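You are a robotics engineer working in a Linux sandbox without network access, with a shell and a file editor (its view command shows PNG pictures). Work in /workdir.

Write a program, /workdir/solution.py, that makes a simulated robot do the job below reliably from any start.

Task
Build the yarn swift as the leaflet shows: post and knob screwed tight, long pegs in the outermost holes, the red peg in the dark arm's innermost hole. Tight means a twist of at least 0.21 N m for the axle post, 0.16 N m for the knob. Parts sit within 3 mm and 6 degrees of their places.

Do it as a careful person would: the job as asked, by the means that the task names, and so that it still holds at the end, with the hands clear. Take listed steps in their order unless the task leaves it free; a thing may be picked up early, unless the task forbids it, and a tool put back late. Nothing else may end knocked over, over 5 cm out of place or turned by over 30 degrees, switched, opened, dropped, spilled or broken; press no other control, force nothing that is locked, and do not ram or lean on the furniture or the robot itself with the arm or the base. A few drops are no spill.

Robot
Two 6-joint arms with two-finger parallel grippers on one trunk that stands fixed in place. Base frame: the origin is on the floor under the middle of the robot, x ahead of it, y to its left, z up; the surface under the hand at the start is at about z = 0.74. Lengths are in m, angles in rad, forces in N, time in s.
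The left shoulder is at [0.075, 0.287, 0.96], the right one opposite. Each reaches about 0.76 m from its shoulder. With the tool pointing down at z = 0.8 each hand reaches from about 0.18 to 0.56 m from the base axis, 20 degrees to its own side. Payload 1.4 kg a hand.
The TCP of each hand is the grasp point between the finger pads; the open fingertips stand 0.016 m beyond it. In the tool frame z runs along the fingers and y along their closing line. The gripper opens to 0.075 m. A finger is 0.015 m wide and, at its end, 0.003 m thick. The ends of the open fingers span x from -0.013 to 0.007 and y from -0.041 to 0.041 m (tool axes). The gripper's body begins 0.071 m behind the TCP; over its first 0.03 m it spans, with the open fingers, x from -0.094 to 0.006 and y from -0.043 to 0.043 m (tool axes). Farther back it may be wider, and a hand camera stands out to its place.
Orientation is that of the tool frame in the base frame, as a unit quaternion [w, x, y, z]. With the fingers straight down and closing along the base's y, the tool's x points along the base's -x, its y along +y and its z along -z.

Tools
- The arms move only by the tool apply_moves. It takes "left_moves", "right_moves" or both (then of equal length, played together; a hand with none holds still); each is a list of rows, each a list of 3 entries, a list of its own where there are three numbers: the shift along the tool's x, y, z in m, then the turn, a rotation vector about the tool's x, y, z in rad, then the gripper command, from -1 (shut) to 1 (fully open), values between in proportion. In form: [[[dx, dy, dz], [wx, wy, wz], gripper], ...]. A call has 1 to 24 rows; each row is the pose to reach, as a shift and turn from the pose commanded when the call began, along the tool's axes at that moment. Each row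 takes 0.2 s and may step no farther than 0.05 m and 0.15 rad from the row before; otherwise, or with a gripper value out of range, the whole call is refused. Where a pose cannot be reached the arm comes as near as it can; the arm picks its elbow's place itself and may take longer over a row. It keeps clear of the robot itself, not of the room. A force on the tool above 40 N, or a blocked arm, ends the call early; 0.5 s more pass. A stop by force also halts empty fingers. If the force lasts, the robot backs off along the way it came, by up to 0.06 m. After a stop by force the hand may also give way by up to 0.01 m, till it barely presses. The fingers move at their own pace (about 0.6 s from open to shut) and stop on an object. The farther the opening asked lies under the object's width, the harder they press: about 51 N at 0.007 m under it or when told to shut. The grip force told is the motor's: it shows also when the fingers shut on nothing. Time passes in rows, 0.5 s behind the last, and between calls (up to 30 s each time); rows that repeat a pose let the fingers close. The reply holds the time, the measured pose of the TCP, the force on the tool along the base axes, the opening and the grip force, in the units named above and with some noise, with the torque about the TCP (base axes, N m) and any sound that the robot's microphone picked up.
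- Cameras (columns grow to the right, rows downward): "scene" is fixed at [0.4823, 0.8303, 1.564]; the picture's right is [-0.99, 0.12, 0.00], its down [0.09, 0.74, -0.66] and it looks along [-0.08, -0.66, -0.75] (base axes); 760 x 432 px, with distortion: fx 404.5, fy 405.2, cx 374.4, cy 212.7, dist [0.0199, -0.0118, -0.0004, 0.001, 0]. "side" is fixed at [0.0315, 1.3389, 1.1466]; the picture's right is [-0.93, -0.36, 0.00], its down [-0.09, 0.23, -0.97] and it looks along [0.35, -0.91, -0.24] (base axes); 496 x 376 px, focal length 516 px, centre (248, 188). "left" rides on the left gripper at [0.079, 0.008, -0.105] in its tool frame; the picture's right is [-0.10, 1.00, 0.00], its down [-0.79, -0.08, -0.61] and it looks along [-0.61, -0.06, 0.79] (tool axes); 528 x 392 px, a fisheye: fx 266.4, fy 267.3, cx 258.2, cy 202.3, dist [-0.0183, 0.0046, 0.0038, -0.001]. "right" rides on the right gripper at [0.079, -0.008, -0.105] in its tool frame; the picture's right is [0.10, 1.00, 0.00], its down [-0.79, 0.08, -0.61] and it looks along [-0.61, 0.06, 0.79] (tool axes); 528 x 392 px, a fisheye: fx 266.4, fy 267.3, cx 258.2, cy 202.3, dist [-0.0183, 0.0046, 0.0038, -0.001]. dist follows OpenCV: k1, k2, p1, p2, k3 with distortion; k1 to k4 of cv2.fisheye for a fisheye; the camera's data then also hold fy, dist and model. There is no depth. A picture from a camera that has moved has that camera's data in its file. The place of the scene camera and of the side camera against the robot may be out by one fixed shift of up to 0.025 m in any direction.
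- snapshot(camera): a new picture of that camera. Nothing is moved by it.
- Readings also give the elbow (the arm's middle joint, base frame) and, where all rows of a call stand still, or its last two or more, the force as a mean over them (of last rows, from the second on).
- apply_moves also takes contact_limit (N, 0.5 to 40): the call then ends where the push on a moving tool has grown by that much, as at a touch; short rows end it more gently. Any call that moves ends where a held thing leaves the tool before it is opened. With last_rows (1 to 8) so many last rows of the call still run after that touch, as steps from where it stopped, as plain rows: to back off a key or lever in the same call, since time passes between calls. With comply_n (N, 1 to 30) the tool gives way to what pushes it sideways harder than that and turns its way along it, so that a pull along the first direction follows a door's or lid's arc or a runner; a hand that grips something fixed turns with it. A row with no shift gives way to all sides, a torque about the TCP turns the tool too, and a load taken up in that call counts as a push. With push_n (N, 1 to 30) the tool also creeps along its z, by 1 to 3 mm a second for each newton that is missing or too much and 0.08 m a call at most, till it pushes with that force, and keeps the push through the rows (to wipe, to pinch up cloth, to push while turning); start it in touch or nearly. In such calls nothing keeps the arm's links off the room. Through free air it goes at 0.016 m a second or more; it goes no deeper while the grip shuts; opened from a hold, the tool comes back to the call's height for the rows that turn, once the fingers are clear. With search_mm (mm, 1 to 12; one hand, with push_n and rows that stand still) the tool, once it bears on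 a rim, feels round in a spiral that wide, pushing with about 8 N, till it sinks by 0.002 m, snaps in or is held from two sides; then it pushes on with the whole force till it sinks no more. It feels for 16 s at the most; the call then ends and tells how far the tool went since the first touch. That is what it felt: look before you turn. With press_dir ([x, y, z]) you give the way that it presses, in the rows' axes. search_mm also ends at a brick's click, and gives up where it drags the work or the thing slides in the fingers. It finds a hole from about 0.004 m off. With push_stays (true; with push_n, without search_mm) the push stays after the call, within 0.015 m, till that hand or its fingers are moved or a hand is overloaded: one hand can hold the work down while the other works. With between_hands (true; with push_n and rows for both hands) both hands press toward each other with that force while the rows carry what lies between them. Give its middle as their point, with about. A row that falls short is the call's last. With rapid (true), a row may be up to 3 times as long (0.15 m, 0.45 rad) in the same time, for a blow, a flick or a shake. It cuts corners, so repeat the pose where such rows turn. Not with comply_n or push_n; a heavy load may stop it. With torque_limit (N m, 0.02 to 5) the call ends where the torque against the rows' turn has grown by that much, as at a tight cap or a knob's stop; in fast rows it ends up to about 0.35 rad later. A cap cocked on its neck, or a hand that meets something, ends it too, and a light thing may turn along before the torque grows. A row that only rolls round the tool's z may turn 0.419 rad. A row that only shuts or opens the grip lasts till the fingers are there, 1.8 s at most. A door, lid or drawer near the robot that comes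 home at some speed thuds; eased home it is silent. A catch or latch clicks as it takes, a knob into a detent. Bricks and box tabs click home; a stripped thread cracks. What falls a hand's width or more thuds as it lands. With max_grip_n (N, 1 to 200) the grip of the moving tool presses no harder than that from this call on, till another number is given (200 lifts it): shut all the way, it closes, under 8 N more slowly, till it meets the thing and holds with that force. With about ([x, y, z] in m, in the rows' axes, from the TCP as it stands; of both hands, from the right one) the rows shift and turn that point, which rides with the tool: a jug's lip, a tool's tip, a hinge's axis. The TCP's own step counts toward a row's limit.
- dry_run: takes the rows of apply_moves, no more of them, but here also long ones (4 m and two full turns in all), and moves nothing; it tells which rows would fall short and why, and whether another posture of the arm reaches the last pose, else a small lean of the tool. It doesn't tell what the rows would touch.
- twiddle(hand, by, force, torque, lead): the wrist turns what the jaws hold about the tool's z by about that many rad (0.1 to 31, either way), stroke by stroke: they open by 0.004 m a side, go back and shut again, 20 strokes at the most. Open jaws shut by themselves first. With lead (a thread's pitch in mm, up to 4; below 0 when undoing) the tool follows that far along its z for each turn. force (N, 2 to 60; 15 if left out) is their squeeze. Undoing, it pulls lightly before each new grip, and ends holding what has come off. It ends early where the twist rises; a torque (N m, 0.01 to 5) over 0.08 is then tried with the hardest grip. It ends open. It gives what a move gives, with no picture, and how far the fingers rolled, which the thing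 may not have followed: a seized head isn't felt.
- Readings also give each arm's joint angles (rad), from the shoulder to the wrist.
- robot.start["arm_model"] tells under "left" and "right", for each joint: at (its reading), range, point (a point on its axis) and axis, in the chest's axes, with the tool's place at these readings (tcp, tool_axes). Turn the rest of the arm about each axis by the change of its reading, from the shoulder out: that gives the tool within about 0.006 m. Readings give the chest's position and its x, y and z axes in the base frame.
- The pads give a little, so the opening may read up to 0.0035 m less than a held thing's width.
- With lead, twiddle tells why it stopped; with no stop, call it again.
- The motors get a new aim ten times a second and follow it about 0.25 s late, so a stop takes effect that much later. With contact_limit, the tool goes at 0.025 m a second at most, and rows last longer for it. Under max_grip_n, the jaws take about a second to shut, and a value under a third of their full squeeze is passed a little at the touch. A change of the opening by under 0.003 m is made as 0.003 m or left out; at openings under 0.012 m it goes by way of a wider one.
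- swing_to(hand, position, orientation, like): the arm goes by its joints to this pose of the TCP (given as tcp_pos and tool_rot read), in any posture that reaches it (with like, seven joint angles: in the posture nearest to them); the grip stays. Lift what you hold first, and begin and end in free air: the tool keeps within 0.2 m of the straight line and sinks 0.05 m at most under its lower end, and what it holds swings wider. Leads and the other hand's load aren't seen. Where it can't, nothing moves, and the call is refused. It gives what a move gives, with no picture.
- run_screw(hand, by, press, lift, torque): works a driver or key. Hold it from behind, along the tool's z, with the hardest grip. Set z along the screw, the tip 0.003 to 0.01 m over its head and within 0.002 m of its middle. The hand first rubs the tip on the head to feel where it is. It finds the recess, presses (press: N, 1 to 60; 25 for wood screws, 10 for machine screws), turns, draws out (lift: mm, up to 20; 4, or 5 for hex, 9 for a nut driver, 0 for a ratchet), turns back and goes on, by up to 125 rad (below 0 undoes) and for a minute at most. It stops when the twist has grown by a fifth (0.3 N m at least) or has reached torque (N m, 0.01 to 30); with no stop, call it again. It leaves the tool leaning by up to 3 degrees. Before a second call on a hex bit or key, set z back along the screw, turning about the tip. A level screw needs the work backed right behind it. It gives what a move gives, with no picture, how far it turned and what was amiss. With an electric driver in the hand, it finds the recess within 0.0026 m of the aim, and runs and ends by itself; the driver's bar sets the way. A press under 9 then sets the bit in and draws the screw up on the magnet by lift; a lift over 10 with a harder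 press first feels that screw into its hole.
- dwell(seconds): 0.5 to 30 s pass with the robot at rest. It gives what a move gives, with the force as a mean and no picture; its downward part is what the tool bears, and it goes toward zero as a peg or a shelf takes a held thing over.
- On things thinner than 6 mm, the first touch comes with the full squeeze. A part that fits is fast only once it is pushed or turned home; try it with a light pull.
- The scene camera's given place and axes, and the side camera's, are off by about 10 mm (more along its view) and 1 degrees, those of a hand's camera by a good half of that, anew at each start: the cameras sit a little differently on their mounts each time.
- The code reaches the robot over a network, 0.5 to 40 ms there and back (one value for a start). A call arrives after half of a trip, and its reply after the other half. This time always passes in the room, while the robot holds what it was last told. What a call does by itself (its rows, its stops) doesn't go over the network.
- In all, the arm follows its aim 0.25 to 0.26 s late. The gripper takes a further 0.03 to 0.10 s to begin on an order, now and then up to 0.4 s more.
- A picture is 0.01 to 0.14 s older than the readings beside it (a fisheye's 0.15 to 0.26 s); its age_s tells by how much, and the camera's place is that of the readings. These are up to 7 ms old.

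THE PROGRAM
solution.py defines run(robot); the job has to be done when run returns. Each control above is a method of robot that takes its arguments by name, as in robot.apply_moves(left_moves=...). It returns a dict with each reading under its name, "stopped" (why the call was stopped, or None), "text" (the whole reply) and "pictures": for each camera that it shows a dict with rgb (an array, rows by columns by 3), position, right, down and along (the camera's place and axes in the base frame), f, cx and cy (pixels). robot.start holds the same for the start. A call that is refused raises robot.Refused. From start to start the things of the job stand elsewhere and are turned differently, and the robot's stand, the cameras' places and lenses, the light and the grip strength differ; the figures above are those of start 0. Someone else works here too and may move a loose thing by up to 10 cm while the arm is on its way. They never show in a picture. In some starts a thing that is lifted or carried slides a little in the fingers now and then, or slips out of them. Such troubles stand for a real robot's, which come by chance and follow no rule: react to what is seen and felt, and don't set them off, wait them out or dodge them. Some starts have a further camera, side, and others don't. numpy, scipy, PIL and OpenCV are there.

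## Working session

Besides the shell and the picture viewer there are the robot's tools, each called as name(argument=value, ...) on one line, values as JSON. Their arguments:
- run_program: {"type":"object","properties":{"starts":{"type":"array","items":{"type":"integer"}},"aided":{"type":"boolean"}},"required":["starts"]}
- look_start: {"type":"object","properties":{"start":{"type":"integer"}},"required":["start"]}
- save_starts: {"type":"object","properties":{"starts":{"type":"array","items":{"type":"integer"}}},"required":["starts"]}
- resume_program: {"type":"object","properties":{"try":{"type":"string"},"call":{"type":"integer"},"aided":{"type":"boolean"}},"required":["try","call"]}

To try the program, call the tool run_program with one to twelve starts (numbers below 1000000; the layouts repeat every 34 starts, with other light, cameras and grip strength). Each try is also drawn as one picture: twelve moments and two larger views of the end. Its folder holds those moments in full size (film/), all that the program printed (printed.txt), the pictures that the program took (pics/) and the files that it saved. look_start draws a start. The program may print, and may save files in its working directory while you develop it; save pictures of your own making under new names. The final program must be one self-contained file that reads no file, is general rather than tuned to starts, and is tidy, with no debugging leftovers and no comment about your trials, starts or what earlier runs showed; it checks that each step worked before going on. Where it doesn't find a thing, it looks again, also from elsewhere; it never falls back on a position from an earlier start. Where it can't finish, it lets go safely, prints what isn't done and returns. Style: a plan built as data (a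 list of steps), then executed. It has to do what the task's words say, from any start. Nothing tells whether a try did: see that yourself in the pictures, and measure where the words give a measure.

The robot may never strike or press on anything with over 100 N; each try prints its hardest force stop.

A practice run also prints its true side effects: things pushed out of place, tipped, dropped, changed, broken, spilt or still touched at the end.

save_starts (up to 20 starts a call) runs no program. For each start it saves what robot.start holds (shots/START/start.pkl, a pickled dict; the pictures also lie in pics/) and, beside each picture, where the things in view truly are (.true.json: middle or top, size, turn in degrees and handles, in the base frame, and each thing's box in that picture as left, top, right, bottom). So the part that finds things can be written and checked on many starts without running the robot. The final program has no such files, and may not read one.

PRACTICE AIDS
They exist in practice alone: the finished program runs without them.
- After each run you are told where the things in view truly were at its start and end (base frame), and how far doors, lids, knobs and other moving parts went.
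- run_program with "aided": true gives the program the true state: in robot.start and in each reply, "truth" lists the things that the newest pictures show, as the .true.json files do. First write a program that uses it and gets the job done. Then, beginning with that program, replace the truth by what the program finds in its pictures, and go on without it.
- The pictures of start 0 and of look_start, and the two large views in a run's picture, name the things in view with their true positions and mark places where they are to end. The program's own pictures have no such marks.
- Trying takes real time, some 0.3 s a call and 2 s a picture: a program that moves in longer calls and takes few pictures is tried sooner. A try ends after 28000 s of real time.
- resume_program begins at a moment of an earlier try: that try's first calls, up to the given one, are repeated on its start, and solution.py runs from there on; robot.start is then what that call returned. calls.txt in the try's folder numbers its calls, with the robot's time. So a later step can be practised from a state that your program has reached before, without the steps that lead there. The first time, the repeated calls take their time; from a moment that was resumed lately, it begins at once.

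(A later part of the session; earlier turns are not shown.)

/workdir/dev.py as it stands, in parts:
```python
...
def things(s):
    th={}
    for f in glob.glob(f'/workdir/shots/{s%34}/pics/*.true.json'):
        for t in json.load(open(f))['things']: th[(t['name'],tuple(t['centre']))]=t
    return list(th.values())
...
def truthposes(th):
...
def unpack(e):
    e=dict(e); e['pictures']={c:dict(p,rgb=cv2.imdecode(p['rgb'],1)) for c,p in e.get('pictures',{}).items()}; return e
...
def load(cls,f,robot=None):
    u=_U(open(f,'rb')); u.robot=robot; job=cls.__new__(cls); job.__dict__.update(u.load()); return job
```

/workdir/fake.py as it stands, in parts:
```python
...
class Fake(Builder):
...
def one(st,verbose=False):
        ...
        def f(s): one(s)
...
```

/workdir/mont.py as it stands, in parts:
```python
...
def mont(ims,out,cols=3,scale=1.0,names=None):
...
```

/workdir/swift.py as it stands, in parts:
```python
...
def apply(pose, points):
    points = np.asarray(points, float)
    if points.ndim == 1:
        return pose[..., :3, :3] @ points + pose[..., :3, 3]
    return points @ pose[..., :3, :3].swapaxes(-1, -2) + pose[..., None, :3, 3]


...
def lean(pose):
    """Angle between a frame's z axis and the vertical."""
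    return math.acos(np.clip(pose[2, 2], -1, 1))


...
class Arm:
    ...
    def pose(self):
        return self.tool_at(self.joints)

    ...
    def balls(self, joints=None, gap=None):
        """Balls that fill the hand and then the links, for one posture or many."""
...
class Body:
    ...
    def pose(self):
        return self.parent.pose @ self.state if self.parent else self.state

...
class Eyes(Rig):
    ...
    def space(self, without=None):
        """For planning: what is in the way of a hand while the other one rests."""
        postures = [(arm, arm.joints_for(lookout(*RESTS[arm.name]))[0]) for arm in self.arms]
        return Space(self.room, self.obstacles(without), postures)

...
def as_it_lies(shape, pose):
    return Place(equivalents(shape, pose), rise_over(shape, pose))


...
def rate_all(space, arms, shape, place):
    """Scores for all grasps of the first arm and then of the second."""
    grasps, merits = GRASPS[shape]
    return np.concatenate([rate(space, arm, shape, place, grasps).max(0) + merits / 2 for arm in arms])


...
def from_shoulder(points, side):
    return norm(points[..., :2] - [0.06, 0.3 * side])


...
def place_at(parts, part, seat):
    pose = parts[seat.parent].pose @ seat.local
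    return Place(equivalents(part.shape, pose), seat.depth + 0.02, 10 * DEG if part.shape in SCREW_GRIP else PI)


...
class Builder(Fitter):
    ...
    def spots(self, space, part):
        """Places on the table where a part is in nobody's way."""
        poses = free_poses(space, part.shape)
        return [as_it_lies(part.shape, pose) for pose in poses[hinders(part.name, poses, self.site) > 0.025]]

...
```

View /workdir/v/a.png

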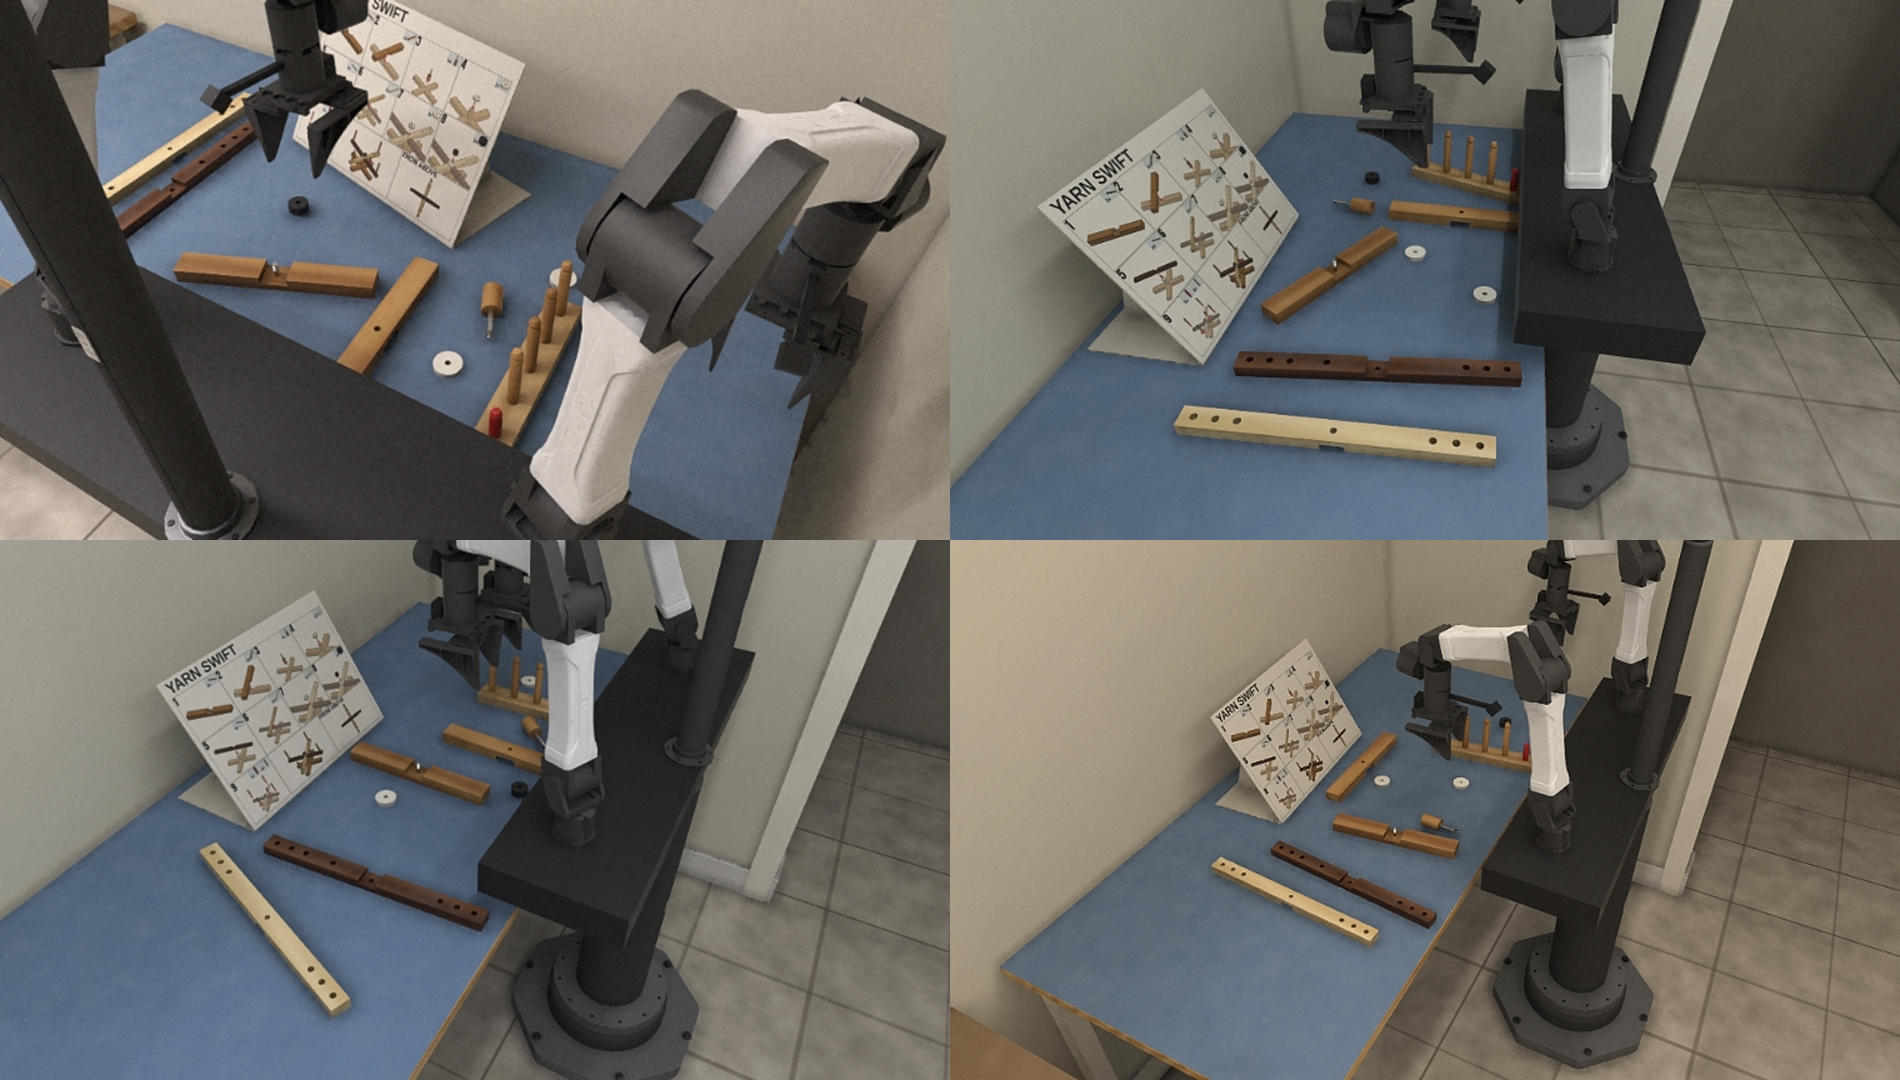

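```bash
cd /workdir; export OMP_NUM_THREADS=1 OPENBLAS_NUM_THREADS=1; python3 - <<'E'
from fake import *
for s in (3,15,18,33):
    j=one(s); p=j.parts['post']; sp=j.space(p); G=GRASPS[POST][0]
    src=rate_all(sp,j.arms,POST,as_it_lies(POST,p.pose)); goal=rate_all(sp,j.arms,POST,place_at(j.parts,p,SEATS['post']))
    print(p.pose[:3,3],p.pose[:3,2]); print(src.reshape(2,-1).round(1)); print(goal.reshape(2,-1).round(1))
    S=j.spots(sp,p); R=np.array([rate_all(sp,j.arms,POST,x) for x in S if lean(x.poses[0])<1]); print(len(S),len(R),R.max(0).reshape(2,-1).round(1))
for s,n in ((6,'post'),(16,'washer 2'),(21,'foot'),(27,'foot'),(28,'knob')):
    T=truthposes(things(s))[n]; P=apply(T,SHAPES[n].balls[:,:3]); print(s,n,T[:3,3],T[:3,2 if n=='post' else 0],[(from_shoulder(P,k).min().round(3),from_shoulder(P,k).max().round(3)) for k in (1,-1)])
E
python3 - <<'E'
from x import *
# profile of the post's rod
R=pickle.load(open('runs/023_start4/log.pkl','rb')); ims=[]
for i in (113,116,121,131,133,229,246,249):
    if R[i][0]=='snapshot': ims.append(cv2.resize(list(unpack(R[i][2])['pictures'].values())[0]['rgb'][60:260,160:360,::-1],None,fx=3,fy=3,interpolation=cv2.INTER_CUBIC))
import os
ks=[int(f[-8:-4]) for f in sorted(glob.glob('runs/023_start4/k0*.jpg'))]; print([k for k in ks if 100<k<255])
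ims=[cv2.resize(cv2.imread(f'runs/023_start4/k{k:04d}.jpg')[120:520,320:720],None,fx=1.5,fy=1.5) for k in ks if 108<k<118 or 228<k<230 or 243<k<250][:6]
mont(ims,'v/a.png',3,1)
E
```

```text
3 1s site [0.41 0.17] 75 hops 2 aside 1 drag 0 sweeps 0 span [] holes [] [] FAIL screw the axle post tight: no hand can take the post there
[0.505 0.003 0.755] [ 0.707 -0.707  0.   ]
[[-inf -inf -inf -inf -inf -inf -inf -inf -inf -inf -inf]
 [-inf -inf -inf -inf -inf -inf -inf -inf -inf -inf -inf]]
[[-inf -inf -inf -inf  -0. -inf -inf -inf -inf -inf -inf]
 [-inf -inf -inf -inf -inf -inf -inf -inf -inf -inf -inf]]
1902 151 [[-inf -0.2 -0.1 -0.  -0.  -0.  -0.1 -0.2 -inf -inf -inf]
 [-inf -0.2 -0.1 -0.  -0.  -0.  -0.1 -0.2 -inf -inf -inf]]
15 1s site [0.4  0.16] 60 hops 2 aside 1 drag 0 sweeps 0 span [] holes [] [] FAIL screw the axle post tight: no hand can take the post there
[ 0.325 -0.359  0.755] [ 0.052 -0.999  0.   ]
[[-inf -inf -inf -inf -inf -inf -inf -inf -inf -inf -inf]
 [-inf -inf -inf -inf -inf -inf -inf -inf -inf -inf -inf]]
[[-inf -inf -inf -inf  -0. -inf -inf -inf -inf -inf -inf]
 [-inf -inf -inf -inf -inf -inf -inf -inf -inf -inf -inf]]
2010 147 [[-inf -0.2 -0.1 -0.  -0.  -0.  -0.1 -0.2 -inf -inf -inf]
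 [-inf -0.2 -0.1 -0.  -0.  -0.  -0.1 -0.2 -inf -inf -inf]]
18 1s site [0.39 0.14] -150 hops 2 aside 0 drag 0 sweeps 0 span [] holes [] [] FAIL screw the axle post tight: no hand can take the post there
[0.296 0.143 0.755] [-0.358  0.934  0.   ]
[[-inf -inf -inf -inf -inf -inf -inf -inf -inf -inf -inf]
 [-inf -inf -inf -inf -inf -inf -inf -inf -inf -inf -inf]]
[[-inf -inf -inf -inf  -0. -inf -inf -inf -inf -inf -inf]
 [-inf -inf -inf -inf -inf -inf -inf -inf -inf -inf -inf]]
1854 147 [[-inf -0.2 -0.1 -0.  -0.  -0.  -0.1 -0.2 -inf -inf -inf]
 [-inf -0.2 -0.1 -0.  -0.  -0.  -0.1 -0.2 -inf -inf -inf]]
33 1s site [0.4  0.19] 165 hops 2 aside 0 drag 0 sweeps 0 span [] holes [] [] FAIL screw the axle post tight: no hand can take the post there
[ 0.254 -0.131  0.755] [-0.545  0.839  0.   ]
[[-inf -inf -inf -inf -inf -inf -inf -inf -inf -inf -inf]
 [-inf -inf -inf -inf -inf -inf -inf -inf -inf -inf -inf]]
[[-inf -inf -inf -inf  -0. -inf -inf -inf -inf -inf -inf]
 [-inf -inf -inf -inf -inf -inf -inf -inf -inf -inf -inf]]
1811 139 [[-inf -0.2 -0.1 -0.  -0.  -0.  -0.1 -0.2 -inf -inf -inf]
 [-inf -0.2 -0.1 -0.  -0.  -0.  -0.1 -0.2 -inf -inf -inf]]
6 post [ 0.813 -0.12   0.755] [-0.966 -0.259  0.   ] [(np.float64(0.8), np.float64(0.852)), (np.float64(0.684), np.float64(0.76))]
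16 washer 2 [0.709 0.01  0.74 ] [-0.035  0.999  0.   ] [(np.float64(0.696), np.float64(0.726)), (np.float64(0.704), np.float64(0.734))]
21 foot [ 0.704 -0.005  0.74 ] [-0.105  0.995  0.   ] [(np.float64(0.644), np.float64(0.799)), (np.float64(0.669), np.float64(0.771))]
27 foot [0.63  0.121 0.74 ] [0. 1. 0.] [(np.float64(0.563), np.float64(0.659)), (np.float64(0.629), np.float64(0.804))]
28 knob [ 0.675 -0.005  0.74 ] [0.982 0.191 0.   ] [(np.float64(0.68), np.float64(0.693)), (np.float64(0.676), np.float64(0.689))]
[103, 108, 111, 113, 118, 122, 127, 129, 131, 136, 140, 143, 152, 162, 172, 182, 192, 202, 229, 231, 234, 237, 239, 244, 247, 250, 254]
```

View /workdir/v/a.png

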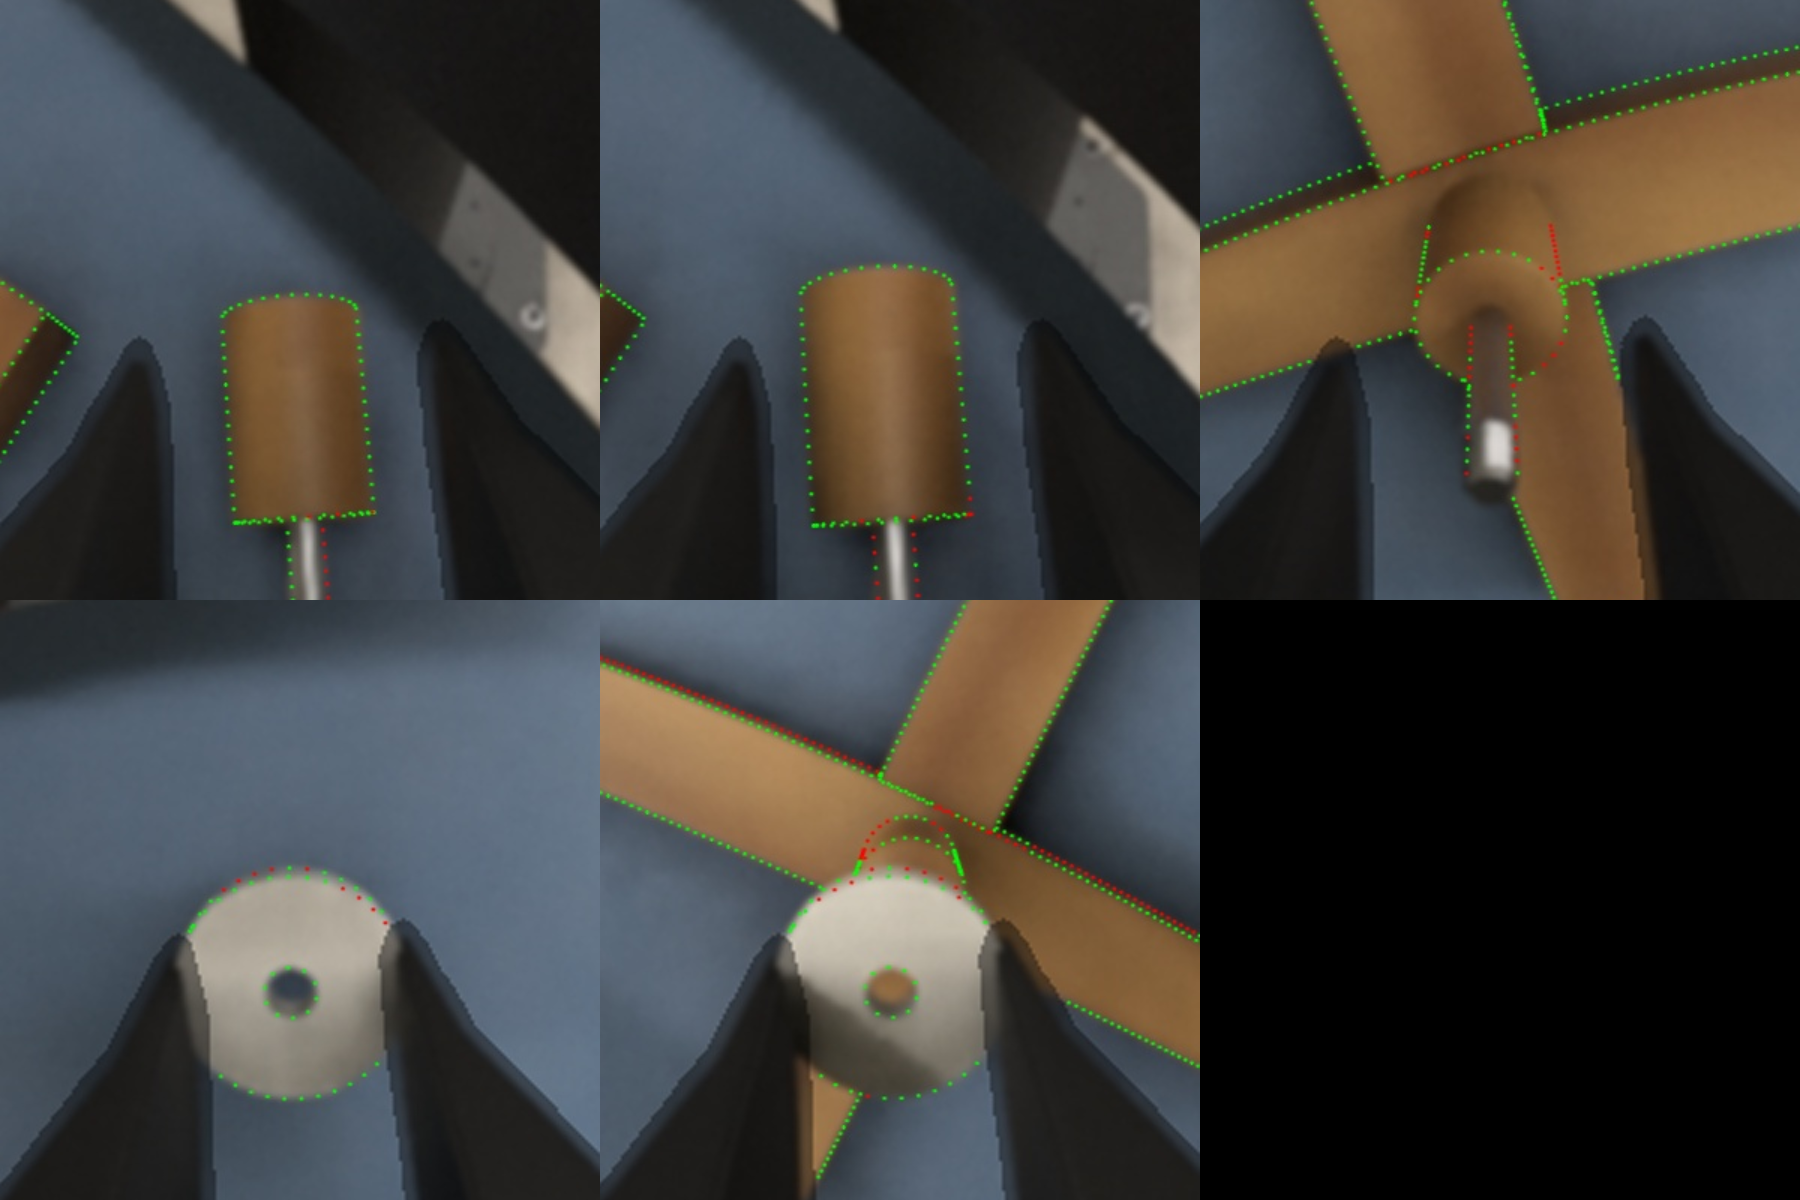

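```bash
cd /workdir && ls && wc -l src/*.py && cat src/a_geom.py src/b_arm.py src/c_shapes.py
```

```text
__pycache__
bak
build.py
dev.py
e1.py
e10.py
e11.py
e2.py
e3.py
e4.py
e5.py
e6.py
e7.py
e8.py
e9.py
exp
fake.py
k0.py
km.py
lay.py
lg.py
mont.py
old
pics
runs
shots
solution.py
src
start0
swift.py
t1.py
t10.py
t11.py
t2.py
t3.py
t4.py
t5.py
t6.py
t7.py
t8.py
t9.py
tab.py
v
x.py
  139 src/a_geom.py
  106 src/b_arm.py
  164 src/c_shapes.py
  162 src/d_view.py
  270 src/e_world.py
  159 src/f_find.py
  130 src/g_space.py
  140 src/h_rig.py
  135 src/i_eyes.py
  156 src/j_grasps.py
   69 src/k_site.py
   87 src/l_hands.py
  239 src/m_fitting.py
  165 src/n_builder.py
   43 src/z_plan.py
 2164 total
"""Builds the yarn swift with two arms, guided by the cameras on the hands.

One Kalman filter holds the poses of all parts and the calibration of both arms; every
picture corrects it by the edges of the parts. A sampling planner chooses hands, grasps,
places to regrasp and paths. The job itself is the list of steps at the end of the file.
"""
import math
from collections import namedtuple
from contextlib import contextmanager, suppress

import cv2
import numpy as np
from scipy import linalg, ndimage
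from scipy.spatial.transform import Rotation


class Trouble(Exception):
    """Something didn't go as planned; the step may be tried again."""


# ---------------------------------------------------------------- geometry

X, Y, Z = np.eye(3)
DOWN = np.diag([-1.0, 1.0, -1.0])
PI = math.pi
DEG = PI / 180
MM = 0.001
TABLE = 0.74


def unit(v):
    v = np.asarray(v, float)
    return v / (np.linalg.norm(v, axis=-1, keepdims=True) + 1e-12)


def norm(v):
    return np.linalg.norm(v, axis=-1)


def wrap(angle, period=2 * PI):
    return (angle + period / 2) % period - period / 2


def rot(vector):
    return cv2.Rodrigues(np.asarray(vector, float))[0]


def rotvec(matrix):
    return Rotation.from_matrix(matrix[..., :3, :3]).as_rotvec()


def spins(axis, angles):
    """Rotation matrices about axis 0, 1 or 2, for any number of angles."""
    a, b = (axis + 1) % 3, (axis + 2) % 3
    matrix = np.zeros(np.shape(angles) + (3, 3))
    matrix[..., axis, axis] = 1
    matrix[..., a, a] = matrix[..., b, b] = np.cos(angles)
    matrix[..., b, a] = np.sin(angles)
    matrix[..., a, b] = -np.sin(angles)
    return matrix


def frame(position=(0, 0, 0), axes=np.eye(3)):
    pose = np.zeros(np.broadcast_shapes(np.shape(position)[:-1], axes.shape[:-2]) + (4, 4))
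    pose[..., :3, :3], pose[..., :3, 3], pose[..., 3, 3] = axes, position, 1
    return pose


def inv(pose):
    back = pose[..., :3, :3].swapaxes(-1, -2)
    return frame(-(back @ pose[..., :3, 3:])[..., 0], back)


def apply(pose, points):
    points = np.asarray(points, float)
    if points.ndim == 1:
        return pose[..., :3, :3] @ points + pose[..., :3, 3]
    return points @ pose[..., :3, :3].swapaxes(-1, -2) + pose[..., None, :3, 3]


def heading(pose):
    return math.atan2(pose[1, 0], pose[0, 0])


def lean(pose):
    """Angle between a frame's z axis and the vertical."""
    return math.acos(np.clip(pose[2, 2], -1, 1))


def nudge(pose, twist):
    """Shift a frame and turn it about its own origin, both along the outer axes."""
    return frame(pose[:3, 3] + twist[:3], rot(twist[3:]) @ pose[:3, :3])


def offset(pose, other):
    """The twist that nudges pose onto other."""
    return np.r_[other[:3, 3] - pose[:3, 3], rotvec(other[:3, :3] @ pose[:3, :3].T)]


def shifted(pose, shift):
    return frame(pose[..., :3, 3] + shift, pose[..., :3, :3])


def turned(pose, point, vector):
    """Turn a frame about a point."""
    turn = rot(vector)
    return frame(point + turn @ (pose[:3, 3] - point), turn @ pose[:3, :3])


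def carry(source, target):
    """Matrix that restates a twist about one point as a twist about another."""
    x, y, z = np.asarray(target) - source
    matrix = np.eye(6)
    matrix[:3, 3:] = [[0, z, -y], [-z, 0, x], [y, -x, 0]]
    return matrix


def both(pose):
    """Matrix that takes a twist from a frame's own axes to the outer ones."""
    return np.kron(np.eye(2), pose[:3, :3])


def tool_axes(yaw, tilt=0.0, roll=0.0):
    """Fingers down, swung forward by tilt toward the heading yaw, then rolled."""
    return spins(2, yaw) @ spins(1, -np.asarray(tilt)) @ DOWN @ spins(2, roll)


def strung(start, end, spacing):
    count = max(2, 1 + math.ceil(norm(np.subtract(end, start)) / spacing))
    return np.linspace(start, end, count)


def distance_to(points, solid):
    """Signed distance to an upright box with rounded corners: centre, half sizes, radius."""
    beyond = np.abs(points - solid[:3]) - solid[3:6]
    x, y = beyond[..., 0] + solid[6], beyond[..., 1] + solid[6]
    side = np.hypot(np.maximum(x, 0), np.maximum(y, 0)) + np.minimum(np.maximum(x, y), 0) - solid[6]
    top = beyond[..., 2]
    return np.hypot(np.maximum(side, 0), np.maximum(top, 0)) + np.minimum(np.maximum(side, top), 0)


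# ---------------------------------------------------------------- the robot's build

SIDES = {"left": 1, "right": -1}
UPPER_ARM, FOREARM, CRANK = 0.264, math.hypot(0.245, 0.06), math.atan2(0.06, 0.245)
WRIST_DROP = 0.074
WRIST_TO_TCP = np.array([0.044, 0, 0.1663])
LOWEST = np.array([-2.583, -1.536, 0.035, -1.536, 0.035, -2.059])
HIGHEST = np.array([3.019, 2.059, 3.054, 1.536, 3.107, 2.059])
JOINT_STIFFNESS = np.array([80, 75, 70, 9, 9, 9])
FULL_GAP = 0.075
SHELF = np.array([-0.04, 0, 0.8275, 0.2, 0.45, 0.0275, 0])
MOUNTS = {
    1: frame((0.0793, 0.008, -0.105), rot([-0.4964, -0.5476, 1.6013])),
    -1: frame((0.0793, -0.008, -0.105), rot([-0.5335, -0.4841, 1.4150])),
}
# Outline of the two fingers as a hand's camera sees it: x, distance behind the pad, z.
FINGER_OUTLINES = MM * np.array([
    [[-79.9, 4.17, -68.2], [-17.5, -0.13, 0.33], [-4.33, -0.23, 14.64], [7.66, 0.87, 16.46],
     [6.54, 7.13, -12.78], [6.47, 24.38, -53.98], [6.1, 25.15, -62.8]],
    [[-65.8, 3.33, -52.4], [-12.8, -0.1, 6.02], [1.98, -0.08, 16.02], [6.48, 2.2, 16.09],
     [6.18, 7.61, -12.46], [5.66, 23.65, -50.02], [4.05, 24.89, -67.3]]])
# Balls that fill a finger (y counts from its pad) and the rest of a hand: x, y, z, radius.
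FINGER_BALLS = MM * np.array(
    [(x, y, z, r) for xs, y, z, r in [
        ((-2, 4), 1.5, 13.5, 3), ((-10, 2), 2.5, 4, 4), ((-20, -9, 2), 3, -8, 5),
        ((-34, -17, -1), 6, -25, 7), ((-48, -26, -4), 10, -42, 10),
        ((-63, -35, -7), 13, -60, 13)] for x in xs])
BODY_BALLS = MM * np.array(
    [(x, y, -87, 18) for x in (-78, -44, -10) for y in (-28, 0, 28)]
    + [(-44, 0, -125, 40), (-44, 0, -166, 40), (-85, 0, -166, 35),
       (15, 0, -125, 18), (50, 0, -125, 18), (88, 0, -117, 23)])
# Balls along the links: from which joint, how far toward the next, radius.
LINK_BALLS = [(3, 0, 0.045), (2, 0.75, 0.04), (2, 0.5, 0.045), (2, 0.25, 0.05), (2, 0, 0.05),
              (1, 0.7, 0.045), (1, 0.35, 0.045), (1, 0, 0.055), (0, 0, 0.055)]
# Masses of the links, placed in the same way.
LINK_MASSES = [(1, 0.49, 1.2), (2, 0.49, 1.0), (3, 0.3, 0.45), (4, 0, 0.4)]


def forward(side, joints):
    """Tool frames, and points and directions of the six joints' axes, for joint angles."""
    slew, shoulder, elbow, pitch, yaw, roll = np.moveaxis(joints, -1, 0)
    plane = spins(2, -side * slew)
    out = plane[..., 0]

    def link(length, angle):
        return length * (np.sin(angle)[..., None] * out + np.cos(angle)[..., None] * Z)

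    slope = shoulder + elbow + pitch - PI
    root = np.array([0.06, 0.3 * side, 0.96]) + 0 * out
    points = [root - 0.06 * Z, root + 0.02 * out]
    points.append(points[-1] + link(UPPER_ARM, shoulder))
    points.append(points[-1] + link(FOREARM, shoulder + elbow - CRANK))
    points += [points[-1] - link(WRIST_DROP, slope)] * 2
    pitched = plane @ spins(1, slope)
    yawed = pitched @ spins(0, side * (yaw - PI / 2))
    axes = yawed @ spins(2, side * roll) @ DOWN
    ways = [-side * plane[..., 2]] + [plane[..., 1]] * 3
    ways += [side * pitched[..., 0], side * yawed[..., 2]]
    return (frame(points[-1] + axes @ WRIST_TO_TCP, axes),
            np.stack(points, -2), np.stack(ways, -2))


def backward(side, tools):
    """Joint angles for tool frames, and the cosine of the elbow's bend (over 1: too far)."""
    wrist = apply(tools, -WRIST_TO_TCP) - [0.06, 0.3 * side, 0.96]
    bearing = np.arctan2(wrist[..., 1], wrist[..., 0])
    axes = spins(2, -bearing) @ tools[..., :3, :3]
    yaw = np.arcsin(np.clip(axes[..., 1, 2], -1, 1))
    slope = np.arctan2(-axes[..., 0, 2], -axes[..., 2, 2])
    out = norm(wrist[..., :2]) - 0.02 + WRIST_DROP * np.sin(slope)
    up = wrist[..., 2] + WRIST_DROP * np.cos(slope)
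    stretch = (out ** 2 + up ** 2 - UPPER_ARM ** 2 - FOREARM ** 2) / (2 * UPPER_ARM * FOREARM)
    bend = np.arccos(np.clip(stretch, -1, 1))
    shoulder = np.arctan2(out, up) - np.arctan2(FOREARM * np.sin(bend),
                                                UPPER_ARM + FOREARM * np.cos(bend))
    rest = spins(0, -yaw) @ spins(1, -slope) @ axes @ DOWN
    joints = [-side * bearing, shoulder, bend + CRANK, slope + PI - shoulder - bend - CRANK,
              PI / 2 + side * yaw, side * np.arctan2(rest[..., 1, 0], rest[..., 0, 0])]
    return np.stack(joints, -1), stretch


def along_links(points, table):
    return np.stack([points[..., i, :] * (1 - share) + points[..., i + 1, :] * share
                     for i, share, _ in table], -2)


def gravity_torques(side, joints):
    tools, points, ways = forward(side, joints)
    centres = np.concatenate([along_links(points, LINK_MASSES),
                              apply(tools, [[-0.039, 0, -0.086]])], -2)
    weights = 9.81 * np.array([mass for _, _, mass in LINK_MASSES] + [0.6])
    borne = np.arange(5) + 1 >= np.arange(6)[:, None]
    levers = ((centres[..., None, :, :] - points[..., None, :]) * (borne * weights)[..., None]).sum(-2)
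    return (ways * np.cross(levers, -Z)).sum(-1)


def joint_jacobian(side, joints):
    tool, points, ways = forward(side, joints)
    return np.r_[np.cross(ways, tool[:3, 3] - points).T, ways.T]


def hand_balls(gap):
    finger = FINGER_BALLS + [0, gap / 2, 0, 0]
    return np.r_[finger, finger * [1, -1, 1, 1], BODY_BALLS]


# ---------------------------------------------------------------- the parts' shapes

EDGE_SPACING = 3 * MM
# Colours against the table's: log blue/red, log green/red and log brightness.
Colour = namedtuple("Colour", "mean spread")
WOOD = Colour((-1.03, -0.44, -0.02), (0.13, 0.08, 0.45))
WALNUT = Colour((-0.8, -0.44, -0.45), (0.13, 0.08, 0.3))
BEECH = Colour((-0.89, -0.38, 0.15), (0.12, 0.07, 0.4))
MAPLE = Colour((-0.69, -0.28, 0.42), (0.1, 0.06, 0.35))
WHITE = Colour((-0.42, -0.19, 0.55), (0.1, 0.07, 0.3))
BLACK = Colour((-0.37, -0.18, -0.8), (0.14, 0.1, 0.4))
RED = Colour((-1.55, -1.28, -0.65), (0.35, 0.3, 0.5))
BLUE = Colour((0, 0, -0.1), (0.12, 0.08, 0.5))
LYING = spins(1, PI / 2)
# A way to rest on the table: the pose over the middle of the footprint, the footprint's length
# (0 for a round one) and width, and two heights between which the part fills it.
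Stance = namedtuple("Stance", "pose length width heights")


class Shape:
    """Edges to look for and solids to avoid. The origin is the middle of the underside."""

    def __init__(self, colour):
        self.colour = colour
        self.edges, self.flanks, self.heads, self.solids, self.balls = [], [], [], [], []

    def line(self, start, end, face, other_face):
        count = max(2, int(norm(end - start) / EDGE_SPACING))
        for share in (np.arange(count) + 0.5) / count:
            self.edges.append([start + share * (end - start), unit(end - start), face, other_face])

    def ring(self, centre, radius, face, is_hole=False):
        count = max(10, int(2 * PI * radius / EDGE_SPACING))
        for turn in spins(2, np.arange(count) * 2 * PI / count):
            self.edges.append([centre + radius * turn[:, 0], turn[:, 1], face,
                               face if is_hole else turn[:, 0]])

    def finish(self):
        self.edges, self.solids, self.balls = map(np.array, (self.edges, self.solids, self.balls))
        top = (self.solids[:, 2] + self.solids[:, 5]).max()
        sides = (np.abs(self.solids[:, :2]) + self.solids[:, 3:5]).max(0)
        self.bounds = np.r_[0, 0, top / 2, sides, top / 2, 0]

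    def seen_from(self, eye):
        """Points on the edges that face the eye, their ways, outward sides and outline flags."""
        points, ways, face, other_face = self.edges.transpose(1, 0, 2)
        first, second = (((eye - points) * n).sum(1) > 0 for n in (face, other_face))
        kept = first | second
        found = [(points[kept], ways[kept], (face + other_face)[kept], (first ^ second)[kept])]
        for radius, low, high in self.flanks:
            if radius < norm(eye[:2]):
                heights = strung(low * Z, high * Z, EDGE_SPACING)[1:-1]
                for sign in (1, -1):
                    angle = math.atan2(eye[1], eye[0]) + sign * math.acos(radius / norm(eye[:2]))
                    out = spins(2, angle)[:, 0] + 0 * heights
                    found.append((heights + radius * out, Z + 0 * out, out,
                                  np.full(len(out), radius > 4 * MM)))
        for radius, height in self.heads:
            sight = unit(eye - height * Z)
            across, angles = unit(np.cross(Z, sight)), np.linspace(0.2, PI - 0.2, 8)[:, None]
            out = np.cos(angles) * across + np.sin(angles) * np.cross(sight, across)
            found.append((height * Z + radius * out, np.cross(sight, out), out, np.ones(8, bool)))
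        return [np.concatenate(column) for column in zip(*found)]


def hidden_by(solids, eye, points, slack=0.4 * MM):
    """Which lines of sight pass through one of the solids."""
    ray = points - eye
    ray = np.where(np.abs(ray) < 1e-9, 1e-9, ray)
    hidden = np.zeros(len(points), bool)
    for solid in solids:
        start = eye - solid[:3]
        a, b = (slack - solid[3:6] - start) / ray, (solid[3:6] - slack - start) / ray
        enter, leave = np.minimum(a, b).max(1), np.maximum(a, b).min(1)
        if solid[6]:
            square, cross = (ray[:, :2] ** 2).sum(1), ray[:, :2] @ start[:2]
            root = np.sqrt(np.maximum(
                0, cross ** 2 - square * (start[:2] @ start[:2] - (solid[6] - slack) ** 2)))
            enter = np.maximum(enter, (-cross - root) / square)
            leave = np.minimum(leave, (-cross + root) / square)
        hidden |= (enter < leave) & (enter < 1) & (leave > 0)
    return hidden


class Bar(Shape):
    """A bar along x with a half-lap notch in its top (1), its underside (-1) or neither."""
    round = False

    def __init__(self, colour, length, width, height, notch=0, holes=(), stud=0.0):
        super().__init__(colour)
        self.length, self.width, self.height = length, width, height
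        end, side, middle = length / 2, width / 2, height / 2
        cut = [(side, height), (side, middle), (-side, middle), (-side, height)] if notch else []
        profile = [(-end, 0), (end, 0), (end, height)] + cut + [(-end, height)]
        if notch < 0:
            profile = [(-x, height - z) for x, z in profile]
        corners = np.array([(x, 0, z) for x, z in profile])
        faces = unit(np.cross(Y, np.roll(corners, -1, 0) - corners))
        for i, corner in enumerate(corners):
            self.line(corner - side * Y, corner + side * Y, faces[i - 1], faces[i])
            for way in (Y, -Y):
                self.line(corners[i - 1] + side * way, corner + side * way, faces[i - 1], way)
        for x, radius in holes:
            self.ring(x * X + (middle if notch > 0 and x == 0 else height) * Z, radius, Z, True)
        self.solids = [(0, 0, middle, end, side, middle, 0)]
        if notch:
            self.solids = [(sign * (end + side) / 2, 0, middle, (end - side) / 2, side, middle, 0)
                           for sign in (1, -1)]
            self.solids.append((0, 0, middle - notch * middle / 2, end, side, middle / 2, 0))
        if stud:
            self.solids.append((0, 0, stud / 2, 4 * MM, 4 * MM, stud / 2, 4 * MM))
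        for y in (side - middle, middle - side):
            self.balls += [(x, y, middle, middle) for x in strung([middle - end], [end - middle], 0.02)[:, 0]]
        self.stances = [Stance(frame(), length, width, (2 * MM, height - 2 * MM))]
        self.finish()


class Turned(Shape):
    """A part that is round about z: sections of radius, lower and upper end; a ball as head."""
    round = True

    def __init__(self, colour, sections, hole=0.0, head=0.0):
        super().__init__(colour)
        self.height = sections[-1][2] + 2 * head
        for radius, low, high in sections:
            self.flanks.append((radius, low, high))
            self.solids.append((0, 0, (low + high) / 2, radius, radius, (high - low) / 2, radius))
            if radius > 4 * MM and colour is not BLACK:
                self.ring(low * Z, radius, -Z)
            if radius > 4 * MM and not head:
                self.ring(high * Z, radius, Z)
            size = min(radius, (high - low) / 2)
            rim = spins(2, np.arange(8 if size < radius else 1) * PI / 4)[..., 0] * (radius - size)
            for height in np.unique(strung([low + size], [high - size], 0.012)):
                self.balls += [(x, y, height, size) for x, y, _ in rim]
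        if hole:
            self.ring(self.height * Z, hole, Z, True)
        if head:
            self.heads.append((head, self.height - head))
            self.balls.append((0, 0, self.height - head, head))
            self.solids.append((0, 0, self.height - head) + (0.75 * head,) * 4)
        radius, low, high = max(sections)
        self.width, self.body = 2 * radius, (low, high)
        self.stances = [Stance(frame(), 0, self.width, (low + MM, high - MM))]
        if self.height > self.width:
            self.stances.append(Stance(frame((-(low + high) / 2, 0, radius), LYING), high - low,
                                       self.width, (0.6 * radius, 1.4 * radius)))
        self.finish()


OUTER_HOLE, INNER_HOLE = 0.19, 0.075
ARM_HOLES = [(0, 4.5 * MM)] + [(sign * x, 5 * MM) for sign in (1, -1) for x in (OUTER_HOLE, 0.16, 0.13)]
BASE = Bar(WOOD, 0.3, 0.04, 0.024, 1, stud=0.036)
FOOT = Bar(WOOD, 0.3, 0.04, 0.024, -1, [(0, 4.5 * MM)])
DARK_ARM = Bar(WALNUT, 0.42, 0.032, 0.02, 1, ARM_HOLES + [(INNER_HOLE, 5 * MM)])
LIGHT_ARM = Bar(MAPLE, 0.42, 0.032, 0.02, -1, ARM_HOLES)
HOLDER = Bar(BEECH, 0.27, 0.05, 0.022)
WASHER = Turned(WHITE, [(0.02, 0, 0.008)], 4.5 * MM)
KNOB = Turned(BLACK, [(0.0167, 0, 0.02)], 4 * MM)
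POST = Turned(WOOD, [(0.015, 0, 0.045), (0.0038, 0.045, 0.0945)])
LONG_PEG = Turned(WOOD, [(0.0045, 0, 0.017), (0.008, 0.017, 0.102)], head=0.0075)
RED_PEG = Turned(RED, [(0.0045, 0, 0.017), (0.008, 0.017, 0.052)], head=0.0075)
```

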